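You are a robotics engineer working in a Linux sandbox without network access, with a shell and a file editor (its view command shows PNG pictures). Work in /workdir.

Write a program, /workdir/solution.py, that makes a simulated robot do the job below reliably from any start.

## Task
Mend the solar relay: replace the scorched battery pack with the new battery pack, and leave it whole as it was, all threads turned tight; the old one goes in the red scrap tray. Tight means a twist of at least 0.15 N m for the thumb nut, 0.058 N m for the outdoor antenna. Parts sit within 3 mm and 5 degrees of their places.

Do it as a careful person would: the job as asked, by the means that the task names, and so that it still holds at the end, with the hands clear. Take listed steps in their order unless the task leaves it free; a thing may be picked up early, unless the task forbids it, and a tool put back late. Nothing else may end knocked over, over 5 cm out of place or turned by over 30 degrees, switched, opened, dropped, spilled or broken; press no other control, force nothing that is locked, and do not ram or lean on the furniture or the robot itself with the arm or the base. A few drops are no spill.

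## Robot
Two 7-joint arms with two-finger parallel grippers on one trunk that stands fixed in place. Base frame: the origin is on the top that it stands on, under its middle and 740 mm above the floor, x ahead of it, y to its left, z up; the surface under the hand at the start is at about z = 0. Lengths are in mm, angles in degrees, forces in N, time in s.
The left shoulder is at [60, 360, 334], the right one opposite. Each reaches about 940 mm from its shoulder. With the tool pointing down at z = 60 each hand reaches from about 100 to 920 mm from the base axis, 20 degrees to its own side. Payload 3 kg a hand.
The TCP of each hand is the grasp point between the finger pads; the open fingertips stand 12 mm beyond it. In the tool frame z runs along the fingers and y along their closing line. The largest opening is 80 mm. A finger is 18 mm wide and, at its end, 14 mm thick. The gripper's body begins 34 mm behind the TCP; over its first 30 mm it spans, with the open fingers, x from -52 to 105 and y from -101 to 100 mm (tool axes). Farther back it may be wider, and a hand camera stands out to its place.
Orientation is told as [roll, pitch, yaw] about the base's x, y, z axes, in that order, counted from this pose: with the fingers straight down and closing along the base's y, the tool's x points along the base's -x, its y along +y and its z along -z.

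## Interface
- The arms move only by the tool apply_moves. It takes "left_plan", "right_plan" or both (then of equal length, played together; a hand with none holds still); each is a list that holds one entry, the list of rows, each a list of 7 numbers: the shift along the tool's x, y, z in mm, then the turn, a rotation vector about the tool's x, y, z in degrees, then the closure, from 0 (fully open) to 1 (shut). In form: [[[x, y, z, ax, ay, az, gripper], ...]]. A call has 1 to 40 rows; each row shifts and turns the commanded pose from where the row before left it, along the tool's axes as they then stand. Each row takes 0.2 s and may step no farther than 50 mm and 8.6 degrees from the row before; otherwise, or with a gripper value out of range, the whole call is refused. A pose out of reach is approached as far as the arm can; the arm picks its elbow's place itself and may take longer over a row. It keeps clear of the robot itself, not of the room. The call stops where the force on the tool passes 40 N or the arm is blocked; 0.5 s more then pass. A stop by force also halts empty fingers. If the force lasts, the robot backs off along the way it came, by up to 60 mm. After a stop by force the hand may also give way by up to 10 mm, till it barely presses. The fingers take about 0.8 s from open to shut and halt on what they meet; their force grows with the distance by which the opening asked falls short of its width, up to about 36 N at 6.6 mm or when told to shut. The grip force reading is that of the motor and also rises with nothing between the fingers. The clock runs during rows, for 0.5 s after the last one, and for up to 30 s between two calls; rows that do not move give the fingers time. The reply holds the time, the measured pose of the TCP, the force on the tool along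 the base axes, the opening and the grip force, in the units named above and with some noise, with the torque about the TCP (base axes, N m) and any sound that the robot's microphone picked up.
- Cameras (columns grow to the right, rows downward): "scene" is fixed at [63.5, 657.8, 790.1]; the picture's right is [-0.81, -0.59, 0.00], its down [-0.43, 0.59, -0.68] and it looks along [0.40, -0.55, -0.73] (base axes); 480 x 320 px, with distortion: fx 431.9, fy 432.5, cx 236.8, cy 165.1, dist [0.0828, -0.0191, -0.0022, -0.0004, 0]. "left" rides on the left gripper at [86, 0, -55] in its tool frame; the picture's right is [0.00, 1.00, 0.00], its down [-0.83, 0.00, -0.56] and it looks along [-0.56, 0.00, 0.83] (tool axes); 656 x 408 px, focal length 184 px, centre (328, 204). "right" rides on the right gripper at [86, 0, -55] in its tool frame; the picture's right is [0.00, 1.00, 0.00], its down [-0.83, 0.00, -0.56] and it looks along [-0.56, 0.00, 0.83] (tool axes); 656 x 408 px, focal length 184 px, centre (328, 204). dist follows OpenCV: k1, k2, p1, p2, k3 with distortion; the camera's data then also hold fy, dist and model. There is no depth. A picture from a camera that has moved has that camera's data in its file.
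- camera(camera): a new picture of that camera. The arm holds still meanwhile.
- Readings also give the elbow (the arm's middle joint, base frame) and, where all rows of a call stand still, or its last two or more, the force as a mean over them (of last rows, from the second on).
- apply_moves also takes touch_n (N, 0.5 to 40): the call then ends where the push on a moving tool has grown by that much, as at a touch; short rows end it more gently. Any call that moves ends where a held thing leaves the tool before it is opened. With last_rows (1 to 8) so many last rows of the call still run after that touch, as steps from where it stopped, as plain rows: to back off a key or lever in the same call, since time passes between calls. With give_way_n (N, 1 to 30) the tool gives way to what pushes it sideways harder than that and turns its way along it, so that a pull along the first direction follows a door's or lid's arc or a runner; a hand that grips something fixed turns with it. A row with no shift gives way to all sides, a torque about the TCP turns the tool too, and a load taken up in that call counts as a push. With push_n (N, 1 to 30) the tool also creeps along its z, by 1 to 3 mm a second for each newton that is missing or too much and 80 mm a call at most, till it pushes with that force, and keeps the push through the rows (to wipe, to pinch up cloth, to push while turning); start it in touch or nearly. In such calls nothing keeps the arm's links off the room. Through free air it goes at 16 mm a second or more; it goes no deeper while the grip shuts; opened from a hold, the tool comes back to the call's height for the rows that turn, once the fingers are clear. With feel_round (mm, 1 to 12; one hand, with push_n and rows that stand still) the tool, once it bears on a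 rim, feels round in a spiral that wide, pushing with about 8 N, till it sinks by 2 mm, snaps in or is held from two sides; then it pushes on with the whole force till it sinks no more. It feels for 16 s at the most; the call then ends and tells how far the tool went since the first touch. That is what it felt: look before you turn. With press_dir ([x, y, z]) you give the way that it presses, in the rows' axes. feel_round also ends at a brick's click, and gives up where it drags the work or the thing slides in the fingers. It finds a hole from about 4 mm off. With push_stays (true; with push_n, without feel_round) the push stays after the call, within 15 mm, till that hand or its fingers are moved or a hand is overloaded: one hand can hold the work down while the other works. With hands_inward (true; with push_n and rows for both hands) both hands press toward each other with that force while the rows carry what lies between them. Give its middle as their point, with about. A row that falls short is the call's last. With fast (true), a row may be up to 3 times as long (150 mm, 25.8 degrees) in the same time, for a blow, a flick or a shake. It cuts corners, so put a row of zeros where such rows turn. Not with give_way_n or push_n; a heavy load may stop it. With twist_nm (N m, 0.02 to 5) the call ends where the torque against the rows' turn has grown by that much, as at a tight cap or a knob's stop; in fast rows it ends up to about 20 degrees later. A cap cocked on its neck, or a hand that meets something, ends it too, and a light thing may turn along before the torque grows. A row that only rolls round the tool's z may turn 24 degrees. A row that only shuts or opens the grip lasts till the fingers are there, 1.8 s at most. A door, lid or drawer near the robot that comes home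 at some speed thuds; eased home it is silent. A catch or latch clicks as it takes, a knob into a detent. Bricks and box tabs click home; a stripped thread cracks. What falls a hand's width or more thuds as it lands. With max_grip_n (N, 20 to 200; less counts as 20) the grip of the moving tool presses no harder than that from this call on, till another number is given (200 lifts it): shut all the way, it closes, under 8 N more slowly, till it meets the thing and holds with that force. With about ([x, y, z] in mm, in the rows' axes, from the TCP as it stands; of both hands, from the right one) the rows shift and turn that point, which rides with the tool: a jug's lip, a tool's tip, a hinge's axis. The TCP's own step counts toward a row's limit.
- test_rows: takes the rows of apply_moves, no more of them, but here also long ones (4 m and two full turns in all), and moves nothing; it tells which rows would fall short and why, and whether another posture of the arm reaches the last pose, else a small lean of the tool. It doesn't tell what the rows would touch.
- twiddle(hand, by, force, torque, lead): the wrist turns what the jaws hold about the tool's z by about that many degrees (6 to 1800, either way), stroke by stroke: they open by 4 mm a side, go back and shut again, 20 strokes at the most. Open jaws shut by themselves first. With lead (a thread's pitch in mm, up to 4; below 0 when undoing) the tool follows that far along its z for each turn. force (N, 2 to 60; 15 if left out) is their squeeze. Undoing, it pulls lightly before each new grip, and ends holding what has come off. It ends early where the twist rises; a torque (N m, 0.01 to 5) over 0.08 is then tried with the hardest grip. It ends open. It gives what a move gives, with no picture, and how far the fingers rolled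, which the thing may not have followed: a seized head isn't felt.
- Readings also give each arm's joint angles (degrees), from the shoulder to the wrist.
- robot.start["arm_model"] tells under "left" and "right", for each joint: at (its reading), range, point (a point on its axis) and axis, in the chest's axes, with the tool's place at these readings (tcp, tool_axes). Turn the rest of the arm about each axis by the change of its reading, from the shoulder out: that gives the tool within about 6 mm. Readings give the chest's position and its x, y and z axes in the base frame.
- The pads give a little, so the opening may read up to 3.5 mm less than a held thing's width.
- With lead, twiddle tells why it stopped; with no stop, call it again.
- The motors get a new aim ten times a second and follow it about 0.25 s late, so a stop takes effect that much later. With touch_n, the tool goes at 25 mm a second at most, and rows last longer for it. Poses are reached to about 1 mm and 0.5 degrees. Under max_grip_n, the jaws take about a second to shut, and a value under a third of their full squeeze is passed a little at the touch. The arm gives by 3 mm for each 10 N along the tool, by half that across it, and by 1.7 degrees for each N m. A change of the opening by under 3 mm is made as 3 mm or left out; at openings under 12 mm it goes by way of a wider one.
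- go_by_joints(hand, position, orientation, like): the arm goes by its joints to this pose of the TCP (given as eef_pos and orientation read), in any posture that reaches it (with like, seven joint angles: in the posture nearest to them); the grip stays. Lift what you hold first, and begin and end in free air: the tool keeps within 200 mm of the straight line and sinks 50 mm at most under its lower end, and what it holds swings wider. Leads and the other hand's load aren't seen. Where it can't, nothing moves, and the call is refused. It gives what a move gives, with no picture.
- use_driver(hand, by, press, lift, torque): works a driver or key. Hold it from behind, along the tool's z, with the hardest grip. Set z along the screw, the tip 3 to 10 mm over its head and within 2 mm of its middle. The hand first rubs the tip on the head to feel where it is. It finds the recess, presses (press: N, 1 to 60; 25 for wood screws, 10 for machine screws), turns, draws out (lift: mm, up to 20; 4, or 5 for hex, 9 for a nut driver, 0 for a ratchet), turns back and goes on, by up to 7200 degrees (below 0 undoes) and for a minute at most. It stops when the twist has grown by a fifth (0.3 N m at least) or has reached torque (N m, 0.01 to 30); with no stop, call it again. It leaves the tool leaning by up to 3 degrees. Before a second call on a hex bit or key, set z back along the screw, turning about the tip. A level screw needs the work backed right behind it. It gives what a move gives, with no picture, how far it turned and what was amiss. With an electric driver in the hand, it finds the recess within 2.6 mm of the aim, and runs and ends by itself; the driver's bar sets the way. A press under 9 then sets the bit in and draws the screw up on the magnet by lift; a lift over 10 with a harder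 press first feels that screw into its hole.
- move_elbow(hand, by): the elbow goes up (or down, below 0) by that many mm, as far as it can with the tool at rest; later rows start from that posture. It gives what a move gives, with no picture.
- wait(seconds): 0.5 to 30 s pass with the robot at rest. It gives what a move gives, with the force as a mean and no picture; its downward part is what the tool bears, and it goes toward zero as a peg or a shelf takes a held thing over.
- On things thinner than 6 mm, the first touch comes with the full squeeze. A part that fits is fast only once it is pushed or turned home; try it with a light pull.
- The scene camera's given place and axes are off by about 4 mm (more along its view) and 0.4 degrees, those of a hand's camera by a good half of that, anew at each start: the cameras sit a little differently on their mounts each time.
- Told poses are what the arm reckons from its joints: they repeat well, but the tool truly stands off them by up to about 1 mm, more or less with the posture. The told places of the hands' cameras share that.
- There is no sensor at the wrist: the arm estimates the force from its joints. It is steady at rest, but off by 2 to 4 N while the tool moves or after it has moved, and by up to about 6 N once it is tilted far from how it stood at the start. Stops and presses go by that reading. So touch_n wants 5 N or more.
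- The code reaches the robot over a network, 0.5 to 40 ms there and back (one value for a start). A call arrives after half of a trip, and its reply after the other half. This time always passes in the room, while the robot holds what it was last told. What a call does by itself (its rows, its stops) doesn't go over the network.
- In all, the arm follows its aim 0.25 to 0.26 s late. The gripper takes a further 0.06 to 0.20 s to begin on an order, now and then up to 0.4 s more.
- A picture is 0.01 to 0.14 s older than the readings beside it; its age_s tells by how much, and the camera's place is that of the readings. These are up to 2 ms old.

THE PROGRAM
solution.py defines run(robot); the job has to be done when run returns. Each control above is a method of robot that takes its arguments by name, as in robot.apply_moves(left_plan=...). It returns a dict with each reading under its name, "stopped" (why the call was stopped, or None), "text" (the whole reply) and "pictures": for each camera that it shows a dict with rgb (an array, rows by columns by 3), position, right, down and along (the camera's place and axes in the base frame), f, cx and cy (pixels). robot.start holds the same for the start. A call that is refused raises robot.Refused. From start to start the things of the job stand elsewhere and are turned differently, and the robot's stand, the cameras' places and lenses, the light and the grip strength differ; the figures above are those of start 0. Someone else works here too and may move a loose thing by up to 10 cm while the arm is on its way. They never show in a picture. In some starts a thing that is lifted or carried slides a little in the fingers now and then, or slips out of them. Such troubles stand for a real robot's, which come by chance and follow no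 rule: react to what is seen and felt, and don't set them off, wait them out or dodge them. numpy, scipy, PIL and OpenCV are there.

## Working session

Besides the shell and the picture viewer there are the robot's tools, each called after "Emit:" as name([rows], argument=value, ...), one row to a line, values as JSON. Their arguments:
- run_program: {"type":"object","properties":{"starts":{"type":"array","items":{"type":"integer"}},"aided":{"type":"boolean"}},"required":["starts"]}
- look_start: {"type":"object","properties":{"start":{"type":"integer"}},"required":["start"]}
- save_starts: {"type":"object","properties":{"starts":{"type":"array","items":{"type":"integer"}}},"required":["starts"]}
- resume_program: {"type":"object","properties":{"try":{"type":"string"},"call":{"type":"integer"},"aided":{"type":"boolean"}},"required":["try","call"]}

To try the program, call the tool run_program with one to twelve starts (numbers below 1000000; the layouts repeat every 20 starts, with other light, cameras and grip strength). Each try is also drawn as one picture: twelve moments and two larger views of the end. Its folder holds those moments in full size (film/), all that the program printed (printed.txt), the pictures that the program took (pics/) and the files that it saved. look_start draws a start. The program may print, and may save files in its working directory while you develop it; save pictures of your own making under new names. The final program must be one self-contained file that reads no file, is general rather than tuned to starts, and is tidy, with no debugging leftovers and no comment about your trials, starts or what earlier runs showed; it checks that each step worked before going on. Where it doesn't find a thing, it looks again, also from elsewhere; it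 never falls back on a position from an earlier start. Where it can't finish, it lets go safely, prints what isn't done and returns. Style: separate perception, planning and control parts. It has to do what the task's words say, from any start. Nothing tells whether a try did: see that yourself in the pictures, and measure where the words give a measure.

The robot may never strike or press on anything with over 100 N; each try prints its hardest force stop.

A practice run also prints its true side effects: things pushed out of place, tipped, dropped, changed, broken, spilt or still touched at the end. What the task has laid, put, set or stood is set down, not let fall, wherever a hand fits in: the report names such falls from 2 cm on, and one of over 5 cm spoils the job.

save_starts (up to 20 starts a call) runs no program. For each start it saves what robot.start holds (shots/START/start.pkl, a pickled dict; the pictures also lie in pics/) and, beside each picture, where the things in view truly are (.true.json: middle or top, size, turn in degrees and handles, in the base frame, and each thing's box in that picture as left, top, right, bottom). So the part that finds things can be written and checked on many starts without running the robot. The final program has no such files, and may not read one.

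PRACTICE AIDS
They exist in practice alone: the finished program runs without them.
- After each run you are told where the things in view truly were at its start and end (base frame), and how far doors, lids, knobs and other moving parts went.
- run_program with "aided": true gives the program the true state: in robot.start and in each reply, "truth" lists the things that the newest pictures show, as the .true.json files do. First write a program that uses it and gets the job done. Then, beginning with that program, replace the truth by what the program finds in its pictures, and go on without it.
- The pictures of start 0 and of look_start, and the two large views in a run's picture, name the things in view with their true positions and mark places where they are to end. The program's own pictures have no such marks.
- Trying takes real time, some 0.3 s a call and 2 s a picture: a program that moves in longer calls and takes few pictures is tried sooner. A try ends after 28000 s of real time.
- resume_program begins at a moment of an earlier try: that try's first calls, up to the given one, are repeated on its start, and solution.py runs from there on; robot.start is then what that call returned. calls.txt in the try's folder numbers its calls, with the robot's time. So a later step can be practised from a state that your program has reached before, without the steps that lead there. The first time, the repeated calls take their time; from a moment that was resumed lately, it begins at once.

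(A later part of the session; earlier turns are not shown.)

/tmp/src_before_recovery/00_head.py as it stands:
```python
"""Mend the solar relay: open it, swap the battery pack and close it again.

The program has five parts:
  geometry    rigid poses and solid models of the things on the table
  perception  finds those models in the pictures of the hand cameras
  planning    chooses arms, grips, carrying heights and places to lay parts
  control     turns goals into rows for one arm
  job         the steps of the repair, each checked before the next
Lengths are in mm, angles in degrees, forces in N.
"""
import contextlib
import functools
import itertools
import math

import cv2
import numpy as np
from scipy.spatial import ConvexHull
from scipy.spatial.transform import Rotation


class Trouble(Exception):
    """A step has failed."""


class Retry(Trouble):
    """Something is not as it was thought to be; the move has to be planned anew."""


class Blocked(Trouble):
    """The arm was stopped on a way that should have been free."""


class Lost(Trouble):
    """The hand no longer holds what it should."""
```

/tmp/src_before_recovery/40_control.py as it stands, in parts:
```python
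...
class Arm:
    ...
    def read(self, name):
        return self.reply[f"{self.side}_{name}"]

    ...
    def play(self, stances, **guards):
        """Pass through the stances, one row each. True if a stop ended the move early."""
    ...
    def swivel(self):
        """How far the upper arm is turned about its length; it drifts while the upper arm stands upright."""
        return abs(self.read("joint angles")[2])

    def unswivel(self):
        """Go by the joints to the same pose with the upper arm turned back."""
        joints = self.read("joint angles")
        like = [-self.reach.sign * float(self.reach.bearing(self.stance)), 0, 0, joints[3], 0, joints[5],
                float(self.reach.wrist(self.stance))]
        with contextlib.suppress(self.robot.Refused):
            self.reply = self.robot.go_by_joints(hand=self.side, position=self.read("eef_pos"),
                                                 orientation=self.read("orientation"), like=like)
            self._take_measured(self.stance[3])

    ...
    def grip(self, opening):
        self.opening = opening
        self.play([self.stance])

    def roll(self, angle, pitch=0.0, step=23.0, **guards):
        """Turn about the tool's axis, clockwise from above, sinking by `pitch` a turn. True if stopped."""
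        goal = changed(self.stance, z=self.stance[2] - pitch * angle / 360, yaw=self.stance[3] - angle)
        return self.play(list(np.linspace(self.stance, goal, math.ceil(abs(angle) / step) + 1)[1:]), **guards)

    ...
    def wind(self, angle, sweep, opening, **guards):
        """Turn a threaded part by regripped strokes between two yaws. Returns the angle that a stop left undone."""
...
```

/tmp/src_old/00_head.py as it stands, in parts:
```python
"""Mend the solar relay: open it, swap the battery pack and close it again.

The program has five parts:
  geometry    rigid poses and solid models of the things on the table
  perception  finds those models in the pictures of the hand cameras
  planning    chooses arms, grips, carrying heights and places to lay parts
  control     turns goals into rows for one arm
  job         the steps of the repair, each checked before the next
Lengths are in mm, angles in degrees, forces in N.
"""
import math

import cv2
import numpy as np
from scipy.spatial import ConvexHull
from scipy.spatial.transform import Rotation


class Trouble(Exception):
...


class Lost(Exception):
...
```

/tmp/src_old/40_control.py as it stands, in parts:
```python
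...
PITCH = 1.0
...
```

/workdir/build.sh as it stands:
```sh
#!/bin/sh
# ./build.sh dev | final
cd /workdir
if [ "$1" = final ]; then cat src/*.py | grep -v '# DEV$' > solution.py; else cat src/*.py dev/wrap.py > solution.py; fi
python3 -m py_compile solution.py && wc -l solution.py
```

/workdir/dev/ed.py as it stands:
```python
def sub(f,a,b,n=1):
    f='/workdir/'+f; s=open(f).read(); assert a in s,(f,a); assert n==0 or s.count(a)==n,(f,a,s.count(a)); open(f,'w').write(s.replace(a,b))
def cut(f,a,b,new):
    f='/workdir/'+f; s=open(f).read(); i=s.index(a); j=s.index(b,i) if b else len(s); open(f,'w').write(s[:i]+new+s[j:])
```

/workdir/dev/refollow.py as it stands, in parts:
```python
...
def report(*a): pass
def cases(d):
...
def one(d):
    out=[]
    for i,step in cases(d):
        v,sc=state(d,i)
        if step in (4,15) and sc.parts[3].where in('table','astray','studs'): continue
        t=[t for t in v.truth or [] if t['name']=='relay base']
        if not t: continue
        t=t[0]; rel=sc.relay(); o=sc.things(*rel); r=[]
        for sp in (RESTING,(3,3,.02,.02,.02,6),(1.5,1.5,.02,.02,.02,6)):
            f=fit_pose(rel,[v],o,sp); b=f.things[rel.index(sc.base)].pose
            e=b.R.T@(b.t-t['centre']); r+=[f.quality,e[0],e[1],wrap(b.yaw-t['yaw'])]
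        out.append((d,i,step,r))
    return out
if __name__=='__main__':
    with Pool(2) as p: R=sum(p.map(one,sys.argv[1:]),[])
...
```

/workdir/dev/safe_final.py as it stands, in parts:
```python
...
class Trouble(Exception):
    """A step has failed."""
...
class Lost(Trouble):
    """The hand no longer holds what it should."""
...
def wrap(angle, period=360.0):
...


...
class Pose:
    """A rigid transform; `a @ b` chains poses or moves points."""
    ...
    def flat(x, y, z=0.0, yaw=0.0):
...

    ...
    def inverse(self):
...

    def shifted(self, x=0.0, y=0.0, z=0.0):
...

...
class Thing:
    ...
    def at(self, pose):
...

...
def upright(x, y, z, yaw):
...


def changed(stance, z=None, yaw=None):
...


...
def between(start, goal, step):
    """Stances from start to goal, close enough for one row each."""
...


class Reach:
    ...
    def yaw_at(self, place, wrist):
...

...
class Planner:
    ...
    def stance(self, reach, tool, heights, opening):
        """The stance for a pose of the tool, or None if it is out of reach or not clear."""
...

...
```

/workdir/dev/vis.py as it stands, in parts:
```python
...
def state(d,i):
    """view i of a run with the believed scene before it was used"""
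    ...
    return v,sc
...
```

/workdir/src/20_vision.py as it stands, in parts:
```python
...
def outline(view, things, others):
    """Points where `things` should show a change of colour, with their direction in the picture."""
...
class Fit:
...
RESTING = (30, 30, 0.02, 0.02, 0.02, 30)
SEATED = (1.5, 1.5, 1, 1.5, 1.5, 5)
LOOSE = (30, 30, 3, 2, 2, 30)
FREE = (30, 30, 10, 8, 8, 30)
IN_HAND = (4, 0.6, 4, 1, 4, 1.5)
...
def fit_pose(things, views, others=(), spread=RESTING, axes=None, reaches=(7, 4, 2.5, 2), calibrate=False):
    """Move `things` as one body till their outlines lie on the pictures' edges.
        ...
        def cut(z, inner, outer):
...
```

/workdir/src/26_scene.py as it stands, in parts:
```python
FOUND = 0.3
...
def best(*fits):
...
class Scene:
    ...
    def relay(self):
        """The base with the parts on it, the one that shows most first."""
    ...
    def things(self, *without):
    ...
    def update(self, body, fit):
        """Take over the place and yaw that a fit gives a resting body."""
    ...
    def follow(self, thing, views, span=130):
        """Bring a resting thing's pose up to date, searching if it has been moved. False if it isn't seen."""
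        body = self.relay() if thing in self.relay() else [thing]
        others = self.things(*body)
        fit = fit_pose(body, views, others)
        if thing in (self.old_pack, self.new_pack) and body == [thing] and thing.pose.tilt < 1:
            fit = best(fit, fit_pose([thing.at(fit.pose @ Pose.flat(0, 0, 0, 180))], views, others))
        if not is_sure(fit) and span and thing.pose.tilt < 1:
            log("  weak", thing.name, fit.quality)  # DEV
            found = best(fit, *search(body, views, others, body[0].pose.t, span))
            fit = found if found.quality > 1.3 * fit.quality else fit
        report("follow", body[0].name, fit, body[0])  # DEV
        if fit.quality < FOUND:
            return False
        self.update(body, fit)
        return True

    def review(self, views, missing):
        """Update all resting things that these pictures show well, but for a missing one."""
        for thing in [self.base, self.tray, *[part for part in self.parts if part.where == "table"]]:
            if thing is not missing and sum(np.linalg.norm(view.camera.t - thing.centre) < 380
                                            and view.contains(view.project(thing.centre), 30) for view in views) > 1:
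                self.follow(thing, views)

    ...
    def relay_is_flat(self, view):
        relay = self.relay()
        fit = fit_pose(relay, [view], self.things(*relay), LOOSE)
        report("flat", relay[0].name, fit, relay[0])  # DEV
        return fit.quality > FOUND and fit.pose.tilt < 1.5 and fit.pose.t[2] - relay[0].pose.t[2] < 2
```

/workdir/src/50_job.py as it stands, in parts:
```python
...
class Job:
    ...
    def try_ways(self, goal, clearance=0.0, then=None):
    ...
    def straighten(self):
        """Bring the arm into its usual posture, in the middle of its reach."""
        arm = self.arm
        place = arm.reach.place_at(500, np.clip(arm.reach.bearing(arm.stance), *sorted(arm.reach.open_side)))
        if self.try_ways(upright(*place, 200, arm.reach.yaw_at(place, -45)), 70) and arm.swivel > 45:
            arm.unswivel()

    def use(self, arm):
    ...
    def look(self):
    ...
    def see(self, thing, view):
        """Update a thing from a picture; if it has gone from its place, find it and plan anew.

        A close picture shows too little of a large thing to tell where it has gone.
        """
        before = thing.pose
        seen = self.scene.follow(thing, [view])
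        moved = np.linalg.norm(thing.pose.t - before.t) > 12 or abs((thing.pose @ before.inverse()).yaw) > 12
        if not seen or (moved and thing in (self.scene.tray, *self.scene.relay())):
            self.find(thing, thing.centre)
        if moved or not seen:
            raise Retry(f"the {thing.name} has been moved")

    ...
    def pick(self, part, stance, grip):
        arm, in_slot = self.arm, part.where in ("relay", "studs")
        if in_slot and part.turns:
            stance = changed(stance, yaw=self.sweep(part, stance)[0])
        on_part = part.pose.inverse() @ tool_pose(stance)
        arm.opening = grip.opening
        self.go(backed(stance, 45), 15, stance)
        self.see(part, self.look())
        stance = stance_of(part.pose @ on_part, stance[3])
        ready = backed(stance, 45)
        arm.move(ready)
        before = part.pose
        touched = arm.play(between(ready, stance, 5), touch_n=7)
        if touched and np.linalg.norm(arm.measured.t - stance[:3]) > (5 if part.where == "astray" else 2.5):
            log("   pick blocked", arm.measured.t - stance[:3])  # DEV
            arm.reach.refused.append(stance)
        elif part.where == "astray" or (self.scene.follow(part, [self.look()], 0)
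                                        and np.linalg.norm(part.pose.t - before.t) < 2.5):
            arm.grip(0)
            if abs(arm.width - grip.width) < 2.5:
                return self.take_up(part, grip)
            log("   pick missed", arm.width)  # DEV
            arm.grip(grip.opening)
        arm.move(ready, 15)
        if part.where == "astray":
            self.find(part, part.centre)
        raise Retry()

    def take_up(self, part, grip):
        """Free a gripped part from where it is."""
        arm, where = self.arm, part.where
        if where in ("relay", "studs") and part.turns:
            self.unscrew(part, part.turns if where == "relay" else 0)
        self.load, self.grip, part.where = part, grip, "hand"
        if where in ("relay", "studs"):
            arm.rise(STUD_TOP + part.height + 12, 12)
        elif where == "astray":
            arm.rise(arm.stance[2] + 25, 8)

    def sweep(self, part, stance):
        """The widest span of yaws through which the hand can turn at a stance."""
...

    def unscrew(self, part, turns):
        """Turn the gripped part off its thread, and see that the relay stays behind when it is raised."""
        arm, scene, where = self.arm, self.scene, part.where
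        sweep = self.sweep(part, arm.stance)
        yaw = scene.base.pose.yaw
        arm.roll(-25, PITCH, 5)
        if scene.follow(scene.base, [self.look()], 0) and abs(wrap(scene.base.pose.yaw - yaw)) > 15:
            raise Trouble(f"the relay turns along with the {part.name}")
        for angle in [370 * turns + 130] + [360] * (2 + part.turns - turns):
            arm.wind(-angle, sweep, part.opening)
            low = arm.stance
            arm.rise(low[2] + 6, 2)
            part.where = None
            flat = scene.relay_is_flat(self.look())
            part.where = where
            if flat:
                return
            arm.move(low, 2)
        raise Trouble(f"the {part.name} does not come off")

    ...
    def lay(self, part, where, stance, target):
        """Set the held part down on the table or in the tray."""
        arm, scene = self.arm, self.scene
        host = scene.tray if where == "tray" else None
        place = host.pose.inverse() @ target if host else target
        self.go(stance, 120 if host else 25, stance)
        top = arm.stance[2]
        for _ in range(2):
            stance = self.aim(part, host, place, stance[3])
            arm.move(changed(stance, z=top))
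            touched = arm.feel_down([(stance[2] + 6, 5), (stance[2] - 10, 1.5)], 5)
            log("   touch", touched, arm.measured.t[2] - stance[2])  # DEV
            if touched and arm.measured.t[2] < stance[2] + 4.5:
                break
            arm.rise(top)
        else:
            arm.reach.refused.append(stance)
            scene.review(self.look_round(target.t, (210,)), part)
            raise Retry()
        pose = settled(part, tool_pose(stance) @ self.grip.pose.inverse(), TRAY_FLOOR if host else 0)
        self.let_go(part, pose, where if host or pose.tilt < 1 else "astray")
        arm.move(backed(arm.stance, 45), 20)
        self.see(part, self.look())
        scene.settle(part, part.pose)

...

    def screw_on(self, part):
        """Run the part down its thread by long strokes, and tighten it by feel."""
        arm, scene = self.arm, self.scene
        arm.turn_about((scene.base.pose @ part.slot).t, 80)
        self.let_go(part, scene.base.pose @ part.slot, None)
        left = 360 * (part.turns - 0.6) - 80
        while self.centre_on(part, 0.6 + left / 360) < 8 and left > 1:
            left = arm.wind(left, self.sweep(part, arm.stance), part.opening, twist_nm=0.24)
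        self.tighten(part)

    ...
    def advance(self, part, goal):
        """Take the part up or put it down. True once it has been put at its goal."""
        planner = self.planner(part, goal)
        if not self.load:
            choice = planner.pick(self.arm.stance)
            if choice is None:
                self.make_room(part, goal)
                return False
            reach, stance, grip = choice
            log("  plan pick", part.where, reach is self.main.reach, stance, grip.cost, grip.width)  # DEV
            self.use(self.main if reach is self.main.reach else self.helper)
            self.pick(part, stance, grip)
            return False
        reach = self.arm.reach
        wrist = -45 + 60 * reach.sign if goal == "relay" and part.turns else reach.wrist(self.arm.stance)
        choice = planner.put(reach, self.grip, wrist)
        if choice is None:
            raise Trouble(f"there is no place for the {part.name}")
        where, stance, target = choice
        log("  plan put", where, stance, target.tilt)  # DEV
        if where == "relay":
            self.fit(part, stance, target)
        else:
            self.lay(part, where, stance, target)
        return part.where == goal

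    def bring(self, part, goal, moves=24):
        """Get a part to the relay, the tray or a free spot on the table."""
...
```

```bash
cd /workdir && python3 - <<'E'
exec(open('dev/ed.py').read())
sub('src/20_vision.py',"""SEATED = (1.5, 1.5, 1, 1.5, 1.5, 5)
LOOSE = (30, 30, 3, 2, 2, 30)
""","""STILL = (3, 3, 0.02, 0.02, 0.02, 6)
SEATED = (1.5, 1.5, 1, 1.5, 1.5, 5)
LIFTED = (3, 3, 3, 2, 2, 6)
""")
sub('src/26_scene.py',"self.things(*relay), LOOSE)","self.things(*relay), LIFTED)")
sub('src/26_scene.py',"""        fit = fit_pose(body, views, others)
        if thing in""","""        fit = fit_pose(body, views, others, STILL)
        if thing in""")
sub('src/26_scene.py',"""    def review(self, views, missing):""",'''    def follow_thread(self, part, view):
        """Follow the relay while the hand is at a threaded part. Returns by how much it has turned about that."""
        body, yaw = [part, *[thing for thing in self.relay() if thing is not part]], self.base.pose.yaw
        axis = Pose.flat(*part.pose.t[:2])
        moves = [axis @ Pose.flat(0, 0, 0, angle) @ axis.inverse() for angle in range(-24, 25, 8)]
        fit = best(*[fit_pose([thing.at(move @ thing.pose) for thing in body], [view], self.things(*body), STILL)
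                     for move in moves])
        report("thread", part.name, fit, part)  # DEV
        if fit.quality < FOUND:
            raise Lost("the relay is not where it was")
        self.update(body, fit)
        return abs(wrap(self.base.pose.yaw - yaw))

    def is_hidden(self, thing, view):
        """Whether other things stand between the camera and the place where a loose thing should be."""
        return thing not in self.relay() and len(outline(view, [thing], self.things(thing))[0]) < 12

    def is_unmoved(self, part, view):
        before = part.pose.t
        return self.is_hidden(part, view) or self.follow(part, [view], 0) and np.linalg.norm(part.pose.t - before) < 2.5

    def review(self, views, missing):''')
sub('src/50_job.py',"""        seen = self.scene.follow(thing, [view])
""","""        seen = self.scene.is_hidden(thing, view) or self.scene.follow(thing, [view])
""")
sub('src/50_job.py',"""        before = part.pose
        touched = arm.play""","""        touched = arm.play""")
sub('src/50_job.py',"""        elif part.where == "astray" or (self.scene.follow(part, [self.look()], 0)
                                        and np.linalg.norm(part.pose.t - before.t) < 2.5):
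""","""        elif part.where == "astray" or self.scene.is_unmoved(part, self.look()):
""")
cut('src/50_job.py',"""        sweep = self.sweep(part, arm.stance)
        yaw = scene""","""            low = arm.stance""",'''        sweep = self.sweep(part, arm.stance)
        angles = [360] * (2 + part.turns)
        if where == "relay":
            arm.roll(-25, PITCH, 5)
            angles = [370 * part.turns + 130, 360, 360]
        for angle in angles if where == "relay" else [0, *angles]:
            if scene.follow_thread(part, self.look()) > 15:
                raise Trouble(f"the relay turns along with the {part.name}")
            arm.wind(-angle, sweep, part.opening)
''')
sub('src/50_job.py',"""        angles = [360] * (2 + part.turns)
        if where == "relay":
            arm.roll(-25, PITCH, 5)
            angles = [370 * part.turns + 130, 360, 360]
        for angle in angles if where == "relay" else [0, *angles]:
""","""        if where == "relay":
            arm.roll(-25, PITCH, 5)
            angles = [370 * part.turns + 130, 360, 360]
        else:
            angles = [0] + [360] * (part.turns + 2)
        for angle in angles:
""")
sub('src/50_job.py',"def unscrew(self, part, turns):","def unscrew(self, part):")
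sub('src/50_job.py',"""self.unscrew(part, part.turns if where == "relay" else 0)""","self.unscrew(part)")
cut('src/50_job.py',"""        arm, scene = self.arm, self.scene
        yaw = scene.base.pose.yaw
        arm.grip(part.opening)""","""    def screw_on""",'''        arm, base = self.arm, self.scene.base
        place = part.slot.shifted(z=turns_left * PITCH)
        arm.grip(part.opening)
        part.pose = base.pose @ place
        drift = self.scene.follow_thread(part, self.look())
        arm.move(upright(*base.pose @ place @ (0, 0, part.height), arm.stance[3]), 3)
        return drift

''')
sub('src/50_job.py',"""        if self.try_ways(upright(*place, 200, arm.reach.yaw_at(place, -45)), 70) and arm.swivel > 45:
            arm.unswivel()
""","""        if not self.try_ways(upright(*place, 200, arm.reach.yaw_at(place, -45)), 70):
            arm.play(between(arm.stance, changed(arm.stance, z=max(250, arm.stance[2])), 20))
        if arm.swivel > 45 and arm.stance[2] > 100:
            arm.unswivel()
""")
sub('src/40_control.py','''        """How far the upper arm is turned about its length; it drifts while the upper arm stands upright."""
        return abs(self.read("joint angles")[2])
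''','''        """How far upper arm or forearm is turned about its length; either drifts while it stands upright."""
        joints = self.read("joint angles")
        return max(abs(joints[2]), 0.7 * abs(joints[4]))
''')
sub('src/40_control.py',"with the upper arm turned back.","with upper arm and forearm turned back.")
sub('src/40_control.py',"joints[3], 0, joints[5],","joints[3], 0, abs(joints[5]),")
E
sed -n '/def unscrew/,/^    # ----- putting/p' src/50_job.py; grep -n "LOOSE" src/*.py dev/*.py | head; ./build.sh dev
```

```text
    def unscrew(self, part):
        """Turn the gripped part off its thread, and see that the relay stays behind when it is raised."""
        arm, scene, where = self.arm, self.scene, part.where
        sweep = self.sweep(part, arm.stance)
        if where == "relay":
            arm.roll(-25, PITCH, 5)
            angles = [370 * part.turns + 130, 360, 360]
        else:
            angles = [0] + [360] * (part.turns + 2)
        for angle in angles:
            if scene.follow_thread(part, self.look()) > 15:
                raise Trouble(f"the relay turns along with the {part.name}")
            arm.wind(-angle, sweep, part.opening)
            low = arm.stance
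            arm.rise(low[2] + 6, 2)
            part.where = None
            flat = scene.relay_is_flat(self.look())
            part.where = where
            if flat:
                return
            arm.move(low, 2)
        raise Trouble(f"the {part.name} does not come off")

    # ----- putting -----
dev/safe_final.py:516:LOOSE = (30, 30, 3, 2, 2, 30)
dev/safe_final.py:1018:        fit = fit_pose(relay, [view], self.things(*relay), LOOSE)
2297 solution.py
```

```bash
cd /workdir && python3 - <<'E'
exec(open('dev/ed.py').read())
sub('src/00_head.py','"""The hand no longer holds what it should."""','"""The part in work has got away from the hand."""')
E
cat > dev/rethread.py <<'E'
exec(open('/workdir/dev/refollow.py').read().split("def one")[0])
Q=[]
def report(tag,name,fit,thing): Q.append(fit)
def one(d):
    out=[]
    for i,step in cases(d):
        if step not in (1,2,3,16,17,18): continue
        v,sc=state(d,i); part=sc.parts[{1:0,2:1,3:2,16:2,17:1,18:0}[step]]
        tcp=v.hand.pose.t; t=[t for t in v.truth or [] if t['name']=='relay base']
        if not t or tcp[2]>part.slot.t[2]+part.height+7.5: continue
        if step>3:
            if part.where: continue
            part.pose=sc.base.pose@part.slot.shifted(z=max(0,tcp[2]-part.height-67))
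        elif part.where!='relay' or abs(v.hand.model.corners[:,1]).max()<0: continue
        t=t[0]; t0=time.time()
        try: drift=sc.follow_thread(part,v)
        except Lost: drift=-1
        b=sc.base.pose; true=Pose.flat(*t['centre'][:2],0,t['yaw']); e=b.R.T@((b@part.slot).t-(true@part.slot).t)
        out.append((d,i,step,[Q[-1].quality,e[0],e[1],wrap(b.yaw-t['yaw']),drift,time.time()-t0]))
    return out
if __name__=='__main__':
    with Pool(2) as p: R=sum(p.map(one,sys.argv[1:]),[])
    A=np.array([r[3] for r in R]); np.set_printoptions(precision=2,suppress=True,linewidth=200)
    print(len(R),'rms',np.sqrt((A**2).mean(0)),'min q',A[:,0].min())
    for r,a in zip(R,A):
        if np.abs(a[1:3]).max()>1.9 or a[0]<.5 or a[4]>3: print(r[0][5:],r[1],'S%d'%r[2],a)
E
time OMP_NUM_THREADS=1 python3 dev/rethread.py runs/035_start* runs/045_start409 runs/045_start41[0134] | head -50
```

```text
273 rms [0.77 7.56 3.6  1.37 1.38 0.33] min q 0.02384658989424488
035_start222 94 S17 [ 0.71 -0.27 -0.72  0.21 12.48  0.37]
035_start222 101 S18 [ 0.77 -0.42 -1.98 -0.08  0.23  0.38]
035_start232 94 S17 [ 0.71 -0.25  1.52  0.58  3.5   0.31]
035_start232 95 S17 [ 0.75 -0.98  0.74 -0.06 10.65  0.31]
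035_start233 88 S17 [ 0.72 -0.72 -0.46 -0.19  3.04  0.39]
035_start237 99 S16 [ 0.73 -0.05 -0.57 -0.57 13.08  0.29]
045_start410 111 S16 [  0.04 -31.66  28.33 -11.09  -1.     0.29]
045_start410 112 S16 [  0.02 -37.82  37.81 -15.09  -1.     0.28]
045_start410 113 S16 [  0.05 -51.79  15.52  -5.09  -1.     0.28]
045_start410 114 S16 [  0.03 -51.79  15.52  -5.09  -1.     0.28]
045_start410 115 S16 [  0.04 -50.8   15.43  -5.09  -1.     0.29]
045_start410 116 S16 [  0.04 -50.8   15.43  -5.09  -1.     0.3 ]
045_start410 117 S16 [  0.03 -50.8   15.43  -5.09  -1.     0.29]
real	0m55.716s
user	1m47.970s
sys	0m0.568s
```

```bash
cd /workdir && for a in "222 94" "232 95" "237 99"; do set -- $a; echo "-- $1"; grep -v "   gap" runs/035_start$1/log.txt | grep -B9 -A9 "^#[0-9]* pic $2\$" | cut -c1-235; done
```

```text
-- 222
#510 ap r 831.4 244.2 28.5 81.4 | -0.1 0.0 109.8 F 1.2 -0.2 0.1 T 0.09 w 31.8 J -2 -46
#511 tw r 870.9 244.2 28.6 81.7 | 0.0 -0.1 -140.3 F 0.74 -0.48 -0.55 T 0.23 w 38.0 J 14 -149 by=700 force=15 torqu=0.2 lead=1.0 fingers rolled: 251.0 strokes: 5 stopped: the twist at the wrist rose to the torque asked for
   keys ['stopped', 'text', 'clock', 'chest position', 'chest axes', 'fingers rolled', 'strokes', 'truth', 'pictures']
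#512 ap r 872.0 244.2 28.6 81.7 | 0.0 -0.1 -140.2 F 0.7 -0.42 -0.34 T 0.16 w 23.8 J 14 -149
#513 ap r 873.4 243.8 29.3 81.6 | 0.0 0.0 -147.7 F -0.4 -0.2 0.3 T 0.45 w 23.8 J 12 -142
#514 ap r 874.1 243.8 29.2 81.6 | -0.1 0.0 -147.9 F -0.87 -0.55 1.47 T 0.25 w 23.8 J 12 -142
#515 ap r 875.6 244.6 28.9 81.6 | 0.0 -0.1 -148.4 F 0.47 -0.42 0.04 T 0.13 w 31.8 J 12 -141
   twist thumb nut 251.0 0.25 0.12
#516 ap r 876.3 244.7 28.9 81.6 | 0.0 -0.1 -148.4 F 1.04 -0.37 -0.16 T 0.12 w 31.8 J 12 -141
#517 pic 94
   follow cover q 0.03 e 0.08 n 158 moved [1.2, 0.6, -0.0] -1.8 tilt 0.0 ERR [-5.5, 7.1, 0.5] 10.9 tilt 0
#518 ap r 877.4 244.7 28.9 81.6 | 0.0 -0.1 -148.4 F 1.0 -0.4 -0.1 T 0.12 w 31.8 J 12 -141
#519 ap r 878.9 244.2 28.8 81.4 | 0.3 0.0 109.2 F 0.1 -0.1 0.1 T 0.18 w 31.8 J -4 -47
#520 tw r 891.6 244.0 28.6 81.1 | 0.0 -0.1 95.0 F 1.11 1.31 -1.35 T 0.24 w 39.2 J -6 -33 by=700 force=15 torqu=0.2 lead=1.0 fingers rolled: 2.0 strokes: 2 stopped: the twist at the wrist rose to the torque asked for
   keys ['stopped', 'text', 'clock', 'chest position', 'chest axes', 'fingers rolled', 'strokes', 'truth', 'pictures']
#521 ap r 892.5 244.0 28.6 81.1 | 0.0 -0.1 95.0 F 1.09 1.32 -1.15 T 0.33 w 23.8 J -6 -33
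#522 ap r 893.9 243.4 29.3 81.0 | 0.0 -0.2 87.8 F -0.1 0.3 0.8 T 0.5 w 23.8 J -7 -26
#523 ap r 894.6 243.4 29.3 81.0 | 0.0 -0.1 87.6 F -0.24 0.43 1.31 T 0.41 w 23.8 J -7 -26
#524 ap r 896.1 243.4 29.2 80.9 | 0.0 -0.1 87.1 F 0.51 0.27 0.61 T 0.2 w 31.8 J -7 -26
-- 232
#531 ap r 899.0 258.3 13.6 81.6 | -0.1 0.1 107.4 F 0.2 -2.9 1.3 T 0.04 w 32.4 J -1 -46
#532 tw r 927.9 255.0 17.5 82.2 | 0.0 0.0 93.4 F -1.07 -1.48 1.25 T -0.01 w 38.2 J -10 -35 by=700 force=15 torqu=0.2 lead=1.0 fingers rolled: 194.0 strokes: 4 stopped: the twist at the wrist rose to the torque asked for
   keys ['stopped', 'text', 'clock', 'chest position', 'chest axes', 'fingers rolled', 'strokes', 'truth', 'pictures']
#533 ap r 928.8 255.0 17.5 82.2 | 0.0 0.0 93.5 F -1.08 -1.42 1.36 T -0.03 w 24.2 J -10 -35
#534 ap r 930.1 254.9 17.6 82.2 | 0.0 0.0 86.1 F 0.3 -1.6 0.3 T 0.28 w 24.6 J -11 -28
#535 ap r 930.9 254.9 17.6 82.2 | 0.0 0.0 85.9 F -0.54 -2.95 0.59 T 0.13 w 24.6 J -11 -28
#536 ap r 931.8 255.0 17.6 82.1 | 0.0 0.0 85.7 F -0.59 -2.98 0.31 T 0.04 w 32.4 J -11 -28
   twist thumb nut 194.0 0.13 0.09
#537 ap r 932.5 255.0 17.6 82.1 | 0.0 0.0 85.7 F -0.89 -2.99 0.24 T 0.05 w 32.4 J -11 -28
#538 pic 95
   follow cover q 0.75 e 0.83 n 114 moved [3.3, -1.4, -0.0] -10.6 tilt 0.0 ERR [0.3, 0.2, 0.5] -0.0 tilt 0
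#539 ap r 933.5 255.3 17.6 81.5 | 0.0 0.0 85.7 F -0.7 -3.7 0.4 T 0.0 w 32.4 J -10 -28
#540 ap r 934.3 255.2 17.5 81.3 | 0.0 0.0 108.0 F -1.1 -2.0 1.5 T -0.05 w 32.4 J -6 -48
#541 tw r 957.3 255.7 17.8 80.8 | 0.0 -0.1 28.3 F -0.68 -3.62 -0.2 T 0.06 w 38.6 J -15 27 by=700 force=15 torqu=0.2 lead=1.0 fingers rolled: 71.0 strokes: 4 stopped: the twist at the wrist rose to the torque asked for
   keys ['stopped', 'text', 'clock', 'chest position', 'chest axes', 'fingers rolled', 'strokes', 'truth', 'pictures']
#542 ap r 958.3 255.7 17.8 80.8 | 0.0 -0.2 28.3 F -0.86 -3.72 -0.02 T 0.11 w 24.2 J -15 27
#543 ap r 959.6 255.6 17.7 80.8 | 0.0 -0.2 21.0 F -0.5 -4.2 1.1 T 0.11 w 24.6 J -16 34
#544 ap r 960.3 255.6 17.7 80.8 | 0.0 -0.2 20.9 F -0.73 -3.85 0.84 T 0.03 w 24.6 J -16 34
#545 ap r 961.2 255.7 17.8 80.8 | 0.0 -0.2 20.6 F -0.85 -3.47 0.63 T -0.07 w 32.4 J -16 35
-- 237
#506 ap r 796.4 271.8 85.5 81.7 | -0.1 -0.1 110.0 F -1.9 0.6 -1.4 T -0.03 w 31.9 J 13 -38
#507 tw r 836.3 270.6 82.8 81.3 | 0.0 0.4 107.8 F -1.45 1.11 -1.85 T 0.02 w 39.2 J 11 -36 by=700 force=15 torqu=0.2 lead=1.0 fingers rolled: 363.0 strokes: 5 stopped: the twist at the wrist rose to the torque asked for
   keys ['stopped', 'text', 'clock', 'chest position', 'chest axes', 'fingers rolled', 'strokes', 'truth', 'pictures']
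#508 ap r 837.4 270.6 82.8 81.3 | 0.0 0.4 107.8 F -1.5 1.04 -1.52 T 0.1 w 23.8 J 11 -36
#509 ap r 838.8 270.5 82.6 81.3 | 0.0 0.5 100.5 F 0.1 2.1 0.4 T 0.26 w 24.0 J 10 -30
#510 ap r 839.5 270.5 82.6 81.3 | 0.0 0.5 100.1 F -0.6 0.88 1.72 T 0.17 w 24.0 J 10 -29
#511 ap r 840.5 270.6 82.5 81.2 | 0.0 0.5 100.1 F -1.21 0.51 1.01 T -0.02 w 31.9 J 10 -29
   twist thumb nut 363.0 0.17 0.19
#512 ap r 841.2 270.6 82.5 81.2 | 0.0 0.5 100.1 F -1.27 0.54 0.97 T -0.01 w 31.9 J 10 -29
#513 pic 99
   follow cover q 0.62 e 0.72 n 173 moved [-1.1, 5.6, -0.0] -13.0 tilt 0.0 ERR [0.2, 1.0, 0.5] -0.5 tilt 0
#514 ap r 842.3 270.5 81.1 81.1 | -0.2 -0.2 100.1 F 0.9 0.8 -0.5 T 0.0 w 31.9 J 10 -30
#515 ap r 843.0 270.4 81.3 81.2 | -0.2 -0.2 109.3 F -0.8 2.0 0.4 T 0.08 w 31.9 J 12 -38
#516 tw r 855.2 270.6 81.9 80.9 | 0.0 -0.1 101.1 F -1.64 -0.52 -0.21 T 0.17 w 38.1 J 11 -30 by=700 force=15 torqu=0.2 lead=1.0 fingers rolled: 1.0 strokes: 2 stopped: the twist at the wrist rose to the torque asked for
   keys ['stopped', 'text', 'clock', 'chest position', 'chest axes', 'fingers rolled', 'strokes', 'truth', 'pictures']
#517 ap r 856.2 270.6 81.9 80.9 | 0.0 -0.1 101.1 F -1.63 -0.48 0.05 T 0.05 w 23.8 J 11 -30
#518 ap r 857.5 270.4 81.6 80.8 | 0.0 0.0 93.7 F -0.8 -0.1 -3.1 T 0.35 w 24.0 J 10 -24
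#519 ap r 858.2 270.4 81.6 80.8 | 0.0 0.0 93.4 F 0.13 -0.61 -1.42 T 0.13 w 24.0 J 10 -23
#520 ap r 859.2 270.4 81.6 80.7 | 0.0 0.0 92.9 F 1.26 -0.33 -1.83 T 0.03 w 31.9 J 10 -23
```

```bash
cd /workdir && ./build.sh dev
```

```text
2297 solution.py
```

Emit:
run_program(starts=[1110,1111,1112,1113,1114,1115,1116,1117,1118,1119,1124], aided=false)

```text
start 1110: the program ran to its end; ended at 926 s after 553 calls; force stops 0; side effects: none; picture: runs/047_start1110/film.png
truly, at the start (base frame, mm): relay base middle [390.0, -62.0, 38.0], turned -175.0 degrees; solar cover middle [390.0, -62.0, 47.0], turned -175.0 degrees; new battery pack middle [344.0, 131.0, 10.0], turned -9.0 degrees; thumb nut middle [434.0, -59.0, 75.0], turned -175.0 degrees; thumb nut middle [346.0, -66.0, 75.0], turned -175.0 degrees; outdoor antenna middle [462.0, -83.0, 115.0], turned -175.0 degrees; red scrap tray top [408.0, -223.0, 4.0], turned -117.0 degrees; leaflet middle [649.0, 16.0, 133.0], turned -81.0 degrees; red scrap tray middle [408.0, -223.0, 12.0], turned -117.0 degrees
truly, at the end (base frame, mm): solar cover middle [390.0, -62.0, 47.0], turned -175.0 degrees; thumb nut middle [434.0, -58.0, 75.0], turned 104.0 degrees; thumb nut middle [346.0, -65.0, 75.0], turned 108.0 degrees; outdoor antenna middle [462.0, -82.0, 115.0], turned 28.0 degrees; scorched battery pack middle [407.0, -224.0, 14.0], turned 63.0 degrees; red scrap tray top [408.0, -223.0, 4.0], turned -117.0 degrees
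The relay is mended.

start 1111: the program ran to its end; ended at 1078 s after 713 calls; force stops 1, the hardest at 40 N; side effects: none; picture: runs/047_start1111/film.png
truly, at the start (base frame, mm): relay base middle [349.0, 88.0, 38.0], turned -99.0 degrees; solar cover middle [349.0, 88.0, 47.0], turned -99.0 degrees; new battery pack middle [430.0, 301.0, 10.0], turned 17.0 degrees; thumb nut middle [356.0, 132.0, 75.0], turned -99.0 degrees; thumb nut middle [342.0, 45.0, 75.0], turned -99.0 degrees; outdoor antenna middle [386.0, 153.0, 115.0], turned -99.0 degrees; red scrap tray top [408.0, -233.0, 4.0], turned -79.0 degrees; leaflet middle [663.0, 69.0, 133.0], turned -90.0 degrees; red scrap tray middle [408.0, -233.0, 12.0], turned -79.0 degrees
truly, at the end (base frame, mm): relay base middle [346.0, 89.0, 38.0], turned -97.0 degrees; battery clamp middle [346.0, 90.0, 38.0], turned -97.0 degrees; radio board middle [346.0, 90.0, 54.0], turned -97.0 degrees; solar cover middle [302.0, 340.0, 37.0], turned 40.0 degrees; new battery pack middle [346.0, 89.0, 20.0], turned -97.0 degrees; thumb nut middle [461.0, -28.0, 8.0], turned 177.0 degrees; thumb nut middle [236.0, 131.0, 8.0], turned 58.0 degrees; outdoor antenna middle [476.0, 67.0, 48.0], turned 71.0 degrees; scorched battery pack middle [409.0, -233.0, 14.0], turned -79.0 degrees; red scrap tray top [408.0, -233.0, 4.0], turned -79.0 degrees
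Not done: the cover could not be moved; the antenna is not in the relay; the thumb nut is not in the relay; the thumb nut is not in the relay; the cover is not in the relay

start 1112: the program ran to its end; ended at 885 s after 538 calls; force stops 0; side effects: none; picture: runs/047_start1112/film.png
truly, at the start (base frame, mm): relay base middle [280.0, 54.0, 38.0], turned -122.0 degrees; solar cover middle [280.0, 54.0, 47.0], turned -122.0 degrees; new battery pack middle [361.0, 225.0, 10.0], turned 145.0 degrees; thumb nut middle [304.0, 91.0, 75.0], turned -122.0 degrees; thumb nut middle [257.0, 17.0, 75.0], turned -122.0 degrees; outdoor antenna middle [339.0, 99.0, 115.0], turned -122.0 degrees; red scrap tray top [445.0, -263.0, 4.0], turned -105.0 degrees; leaflet middle [549.0, 72.0, 133.0], turned -95.0 degrees; red scrap tray middle [445.0, -263.0, 12.0], turned -105.0 degrees
truly, at the end (base frame, mm): relay base middle [281.0, 53.0, 38.0], turned -120.0 degrees; solar cover middle [281.0, 53.0, 47.0], turned -120.0 degrees; new battery pack middle [281.0, 53.0, 20.0], turned -120.0 degrees; thumb nut middle [303.0, 91.0, 75.0], turned 148.0 degrees; thumb nut middle [259.0, 14.0, 75.0], turned 148.0 degrees; outdoor antenna middle [338.0, 100.0, 115.0], turned 115.0 degrees; scorched battery pack middle [445.0, -263.0, 14.0], turned -105.0 degrees; red scrap tray top [445.0, -263.0, 4.0], turned -105.0 degrees
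The relay is mended.

start 1113: the program ran to its end; ended at 884 s after 544 calls; force stops 0; side effects: none; picture: runs/047_start1113/film.png
truly, at the start (base frame, mm): relay base middle [279.0, 93.0, 38.0], turned -136.0 degrees; solar cover middle [279.0, 93.0, 47.0], turned -136.0 degrees; new battery pack middle [290.0, 276.0, 10.0], turned 172.0 degrees; thumb nut middle [310.0, 123.0, 75.0], turned -136.0 degrees; thumb nut middle [247.0, 62.0, 75.0], turned -136.0 degrees; outdoor antenna middle [347.0, 123.0, 115.0], turned -136.0 degrees; leaflet middle [569.0, -28.0, 133.0], turned -102.0 degrees
truly, at the end (base frame, mm): relay base middle [281.0, 88.0, 38.0], turned -134.0 degrees; solar cover middle [281.0, 88.0, 47.0], turned -134.0 degrees; thumb nut middle [311.0, 119.0, 75.0], turned 163.0 degrees; outdoor antenna middle [348.0, 120.0, 115.0], turned 83.0 degrees; scorched battery pack middle [342.0, -276.0, 14.0], turned -123.0 degrees; red scrap tray top [341.0, -278.0, 4.0], turned -93.0 degrees
The relay is mended.

start 1114: the program ran to its end; ended at 962 s after 580 calls; force stops 0; side effects: none; picture: runs/047_start1114/film.png
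truly, at the start (base frame, mm): relay base middle [365.0, 67.0, 38.0], turned -93.0 degrees; solar cover middle [365.0, 67.0, 47.0], turned -93.0 degrees; new battery pack middle [432.0, 249.0, 10.0], turned 156.0 degrees; thumb nut middle [367.0, 111.0, 75.0], turned -93.0 degrees; thumb nut middle [362.0, 23.0, 75.0], turned -93.0 degrees; outdoor antenna middle [395.0, 135.0, 115.0], turned -93.0 degrees; red scrap tray top [324.0, -364.0, 4.0], turned -79.0 degrees; leaflet middle [657.0, -48.0, 133.0], turned -96.0 degrees
truly, at the end (base frame, mm): relay base middle [369.0, 71.0, 38.0], turned -96.0 degrees; solar cover middle [370.0, 71.0, 47.0], turned -96.0 degrees; thumb nut middle [374.0, 115.0, 75.0], turned -154.0 degrees; thumb nut middle [365.0, 27.0, 75.0], turned -155.0 degrees; outdoor antenna middle [402.0, 138.0, 115.0], turned 156.0 degrees; scorched battery pack middle [321.0, -346.0, 14.0], turned -79.0 degrees; red scrap tray top [324.0, -364.0, 4.0], turned -79.0 degrees
The relay is mended.

start 1115: the program ran to its end; ended at 937 s after 581 calls; force stops 0; side effects: none; picture: runs/047_start1115/film.png
truly, at the start (base frame, mm): relay base middle [319.0, 29.0, 38.0], turned -82.0 degrees; solar cover middle [319.0, 29.0, 47.0], turned -82.0 degrees; new battery pack middle [445.0, 34.0, 10.0], turned 46.0 degrees; thumb nut middle [312.0, 73.0, 75.0], turned -82.0 degrees; thumb nut middle [325.0, -14.0, 75.0], turned -82.0 degrees; outdoor antenna middle [334.0, 102.0, 115.0], turned -82.0 degrees; red scrap tray top [533.0, -307.0, 4.0], turned -121.0 degrees; leaflet middle [610.0, 44.0, 133.0], turned -92.0 degrees; red scrap tray middle [533.0, -307.0, 12.0], turned -121.0 degrees
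truly, at the end (base frame, mm): relay base middle [328.0, 31.0, 38.0], turned -86.0 degrees; solar cover middle [328.0, 31.0, 47.0], turned -87.0 degrees; new battery pack middle [328.0, 31.0, 20.0], turned -86.0 degrees; thumb nut middle [325.0, 75.0, 75.0], turned -71.0 degrees; thumb nut middle [330.0, -13.0, 75.0], turned -151.0 degrees; outdoor antenna middle [349.0, 102.0, 115.0], turned 126.0 degrees; scorched battery pack middle [533.0, -306.0, 14.0], turned -121.0 degrees; red scrap tray top [533.0, -307.0, 4.0], turned -121.0 degrees
Not done: the antenna does not get tight; the antenna is not in the relay

start 1116: the program ran to its end; ended at 934 s after 580 calls; force stops 0; side effects: none; picture: runs/047_start1116/film.png
truly, at the start (base frame, mm): relay base middle [380.0, -44.0, 38.0], turned -36.0 degrees; solar cover middle [380.0, -44.0, 47.0], turned -36.0 degrees; new battery pack middle [400.0, 131.0, 10.0], turned -150.0 degrees; thumb nut middle [344.0, -18.0, 75.0], turned -36.0 degrees; thumb nut middle [416.0, -70.0, 75.0], turned -36.0 degrees; outdoor antenna middle [338.0, 18.0, 115.0], turned -36.0 degrees; red scrap tray top [387.0, -317.0, 4.0], turned -94.0 degrees; leaflet middle [609.0, 32.0, 133.0], turned -87.0 degrees; red scrap tray middle [387.0, -317.0, 12.0], turned -94.0 degrees
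truly, at the end (base frame, mm): relay base middle [378.0, -41.0, 38.0], turned -39.0 degrees; solar cover middle [379.0, -41.0, 47.0], turned -39.0 degrees; thumb nut middle [344.0, -13.0, 75.0], turned -92.0 degrees; thumb nut middle [413.0, -69.0, 75.0], turned -106.0 degrees; outdoor antenna middle [341.0, 24.0, 115.0], turned 113.0 degrees; scorched battery pack middle [388.0, -318.0, 14.0], turned -95.0 degrees; red scrap tray top [387.0, -317.0, 4.0], turned -94.0 degrees
The relay is mended.

start 1117: the program ran to its end; ended at 911 s after 561 calls; force stops 0; side effects: none; picture: runs/047_start1117/film.png
truly, at the start (base frame, mm): relay base middle [230.0, 84.0, 38.0], turned -177.0 degrees; solar cover middle [230.0, 84.0, 47.0], turned -177.0 degrees; new battery pack middle [349.0, 268.0, 10.0], turned 113.0 degrees; thumb nut middle [274.0, 87.0, 75.0], turned -177.0 degrees; thumb nut middle [186.0, 82.0, 75.0], turned -177.0 degrees; outdoor antenna middle [301.0, 62.0, 115.0], turned -177.0 degrees; red scrap tray top [313.0, -301.0, 4.0], turned -90.0 degrees; leaflet middle [612.0, 149.0, 133.0], turned -92.0 degrees
truly, at the end (base frame, mm): relay base middle [229.0, 83.0, 38.0], turned -177.0 degrees; solar cover middle [229.0, 83.0, 47.0], turned -177.0 degrees; new battery pack middle [229.0, 83.0, 20.0], turned -177.0 degrees; thumb nut middle [273.0, 86.0, 75.0], turned 132.0 degrees; thumb nut middle [185.0, 81.0, 75.0], turned 118.0 degrees; outdoor antenna middle [300.0, 61.0, 115.0], turned 51.0 degrees; scorched battery pack middle [315.0, -302.0, 14.0], turned -178.0 degrees; red scrap tray top [313.0, -301.0, 4.0], turned -90.0 degrees
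The relay is mended.

start 1118: the program ran to its end; ended at 935 s after 608 calls; force stops 0; side effects: none; picture: runs/047_start1118/film.png
truly, at the start (base frame, mm): relay base middle [256.0, 120.0, 38.0], turned -137.0 degrees; solar cover middle [256.0, 120.0, 47.0], turned -137.0 degrees; new battery pack middle [419.0, 260.0, 10.0], turned -118.0 degrees; thumb nut middle [289.0, 150.0, 75.0], turned -137.0 degrees; thumb nut middle [224.0, 90.0, 75.0], turned -137.0 degrees; outdoor antenna middle [325.0, 149.0, 115.0], turned -137.0 degrees; red scrap tray top [291.0, -342.0, 4.0], turned -60.0 degrees; leaflet middle [553.0, -23.0, 133.0], turned -102.0 degrees
truly, at the end (base frame, mm): relay base middle [255.0, 120.0, 38.0], turned -136.0 degrees; solar cover middle [255.0, 120.0, 47.0], turned -136.0 degrees; new battery pack middle [255.0, 120.0, 20.0], turned -136.0 degrees; thumb nut middle [287.0, 150.0, 75.0], turned -116.0 degrees; outdoor antenna middle [324.0, 149.0, 115.0], turned 95.0 degrees; scorched battery pack middle [302.0, -361.0, 14.0], turned -30.0 degrees; red scrap tray top [291.0, -342.0, 4.0], turned -60.0 degrees
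The relay is mended.

start 1119: the program ran to its end; ended at 950 s after 606 calls; force stops 0; side effects: none; picture: runs/047_start1119/film.png
truly, at the start (base frame, mm): relay base middle [284.0, -34.0, 38.0], turned -114.0 degrees; solar cover middle [284.0, -34.0, 47.0], turned -114.0 degrees; new battery pack middle [147.0, 80.0, 10.0], turned -9.0 degrees; thumb nut middle [302.0, 6.0, 75.0], turned -114.0 degrees; thumb nut middle [267.0, -74.0, 75.0], turned -114.0 degrees; outdoor antenna middle [337.0, 20.0, 115.0], turned -114.0 degrees; red scrap tray top [480.0, -237.0, 4.0], turned -120.0 degrees; leaflet middle [559.0, 94.0, 133.0], turned -96.0 degrees; red scrap tray middle [480.0, -237.0, 12.0], turned -120.0 degrees
truly, at the end (base frame, mm): relay base middle [282.0, -31.0, 38.0], turned -116.0 degrees; solar cover middle [282.0, -30.0, 47.0], turned -116.0 degrees; thumb nut middle [301.0, 9.0, 75.0], turned -116.0 degrees; thumb nut middle [263.0, -70.0, 75.0], turned 171.0 degrees; outdoor antenna middle [336.0, 21.0, 115.0], turned 102.0 degrees; scorched battery pack middle [481.0, -236.0, 14.0], turned -120.0 degrees; red scrap tray top [480.0, -237.0, 4.0], turned -120.0 degrees
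The relay is mended.

start 1124: the program ran to its end; ended at 930 s after 558 calls; force stops 0; side effects: none; picture: runs/047_start1124/film.png
truly, at the start (base frame, mm): relay base middle [176.0, 68.0, 38.0], turned -122.0 degrees; solar cover middle [176.0, 68.0, 47.0], turned -122.0 degrees; new battery pack middle [321.0, 172.0, 10.0], turned -113.0 degrees; thumb nut middle [200.0, 105.0, 75.0], turned -122.0 degrees; thumb nut middle [153.0, 31.0, 75.0], turned -122.0 degrees; outdoor antenna middle [235.0, 114.0, 115.0], turned -122.0 degrees; red scrap tray top [511.0, -96.0, 4.0], turned -84.0 degrees; leaflet middle [620.0, 232.0, 133.0], turned -90.0 degrees; red scrap tray middle [511.0, -96.0, 12.0], turned -84.0 degrees
truly, at the end (base frame, mm): relay base middle [178.0, 68.0, 38.0], turned -119.0 degrees; solar cover middle [178.0, 68.0, 47.0], turned -119.0 degrees; thumb nut middle [199.0, 106.0, 75.0], turned 149.0 degrees; thumb nut middle [156.0, 29.0, 75.0], turned -121.0 degrees; outdoor antenna middle [234.0, 116.0, 115.0], turned 18.0 degrees; scorched battery pack middle [512.0, -96.0, 14.0], turned 96.0 degrees; red scrap tray top [511.0, -96.0, 4.0], turned -84.0 degrees; brown postal box lid flap middle [303.0, -870.0, 2.0], turned to 0.0 degrees (shut 90.0, open 0.0)
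truly, parts that move: brown postal box lid flap turns from 90 (shut) to 0 (open) degrees: 0 at the start, 0 to 0 on the way, 0 at the end
The relay is mended.
```

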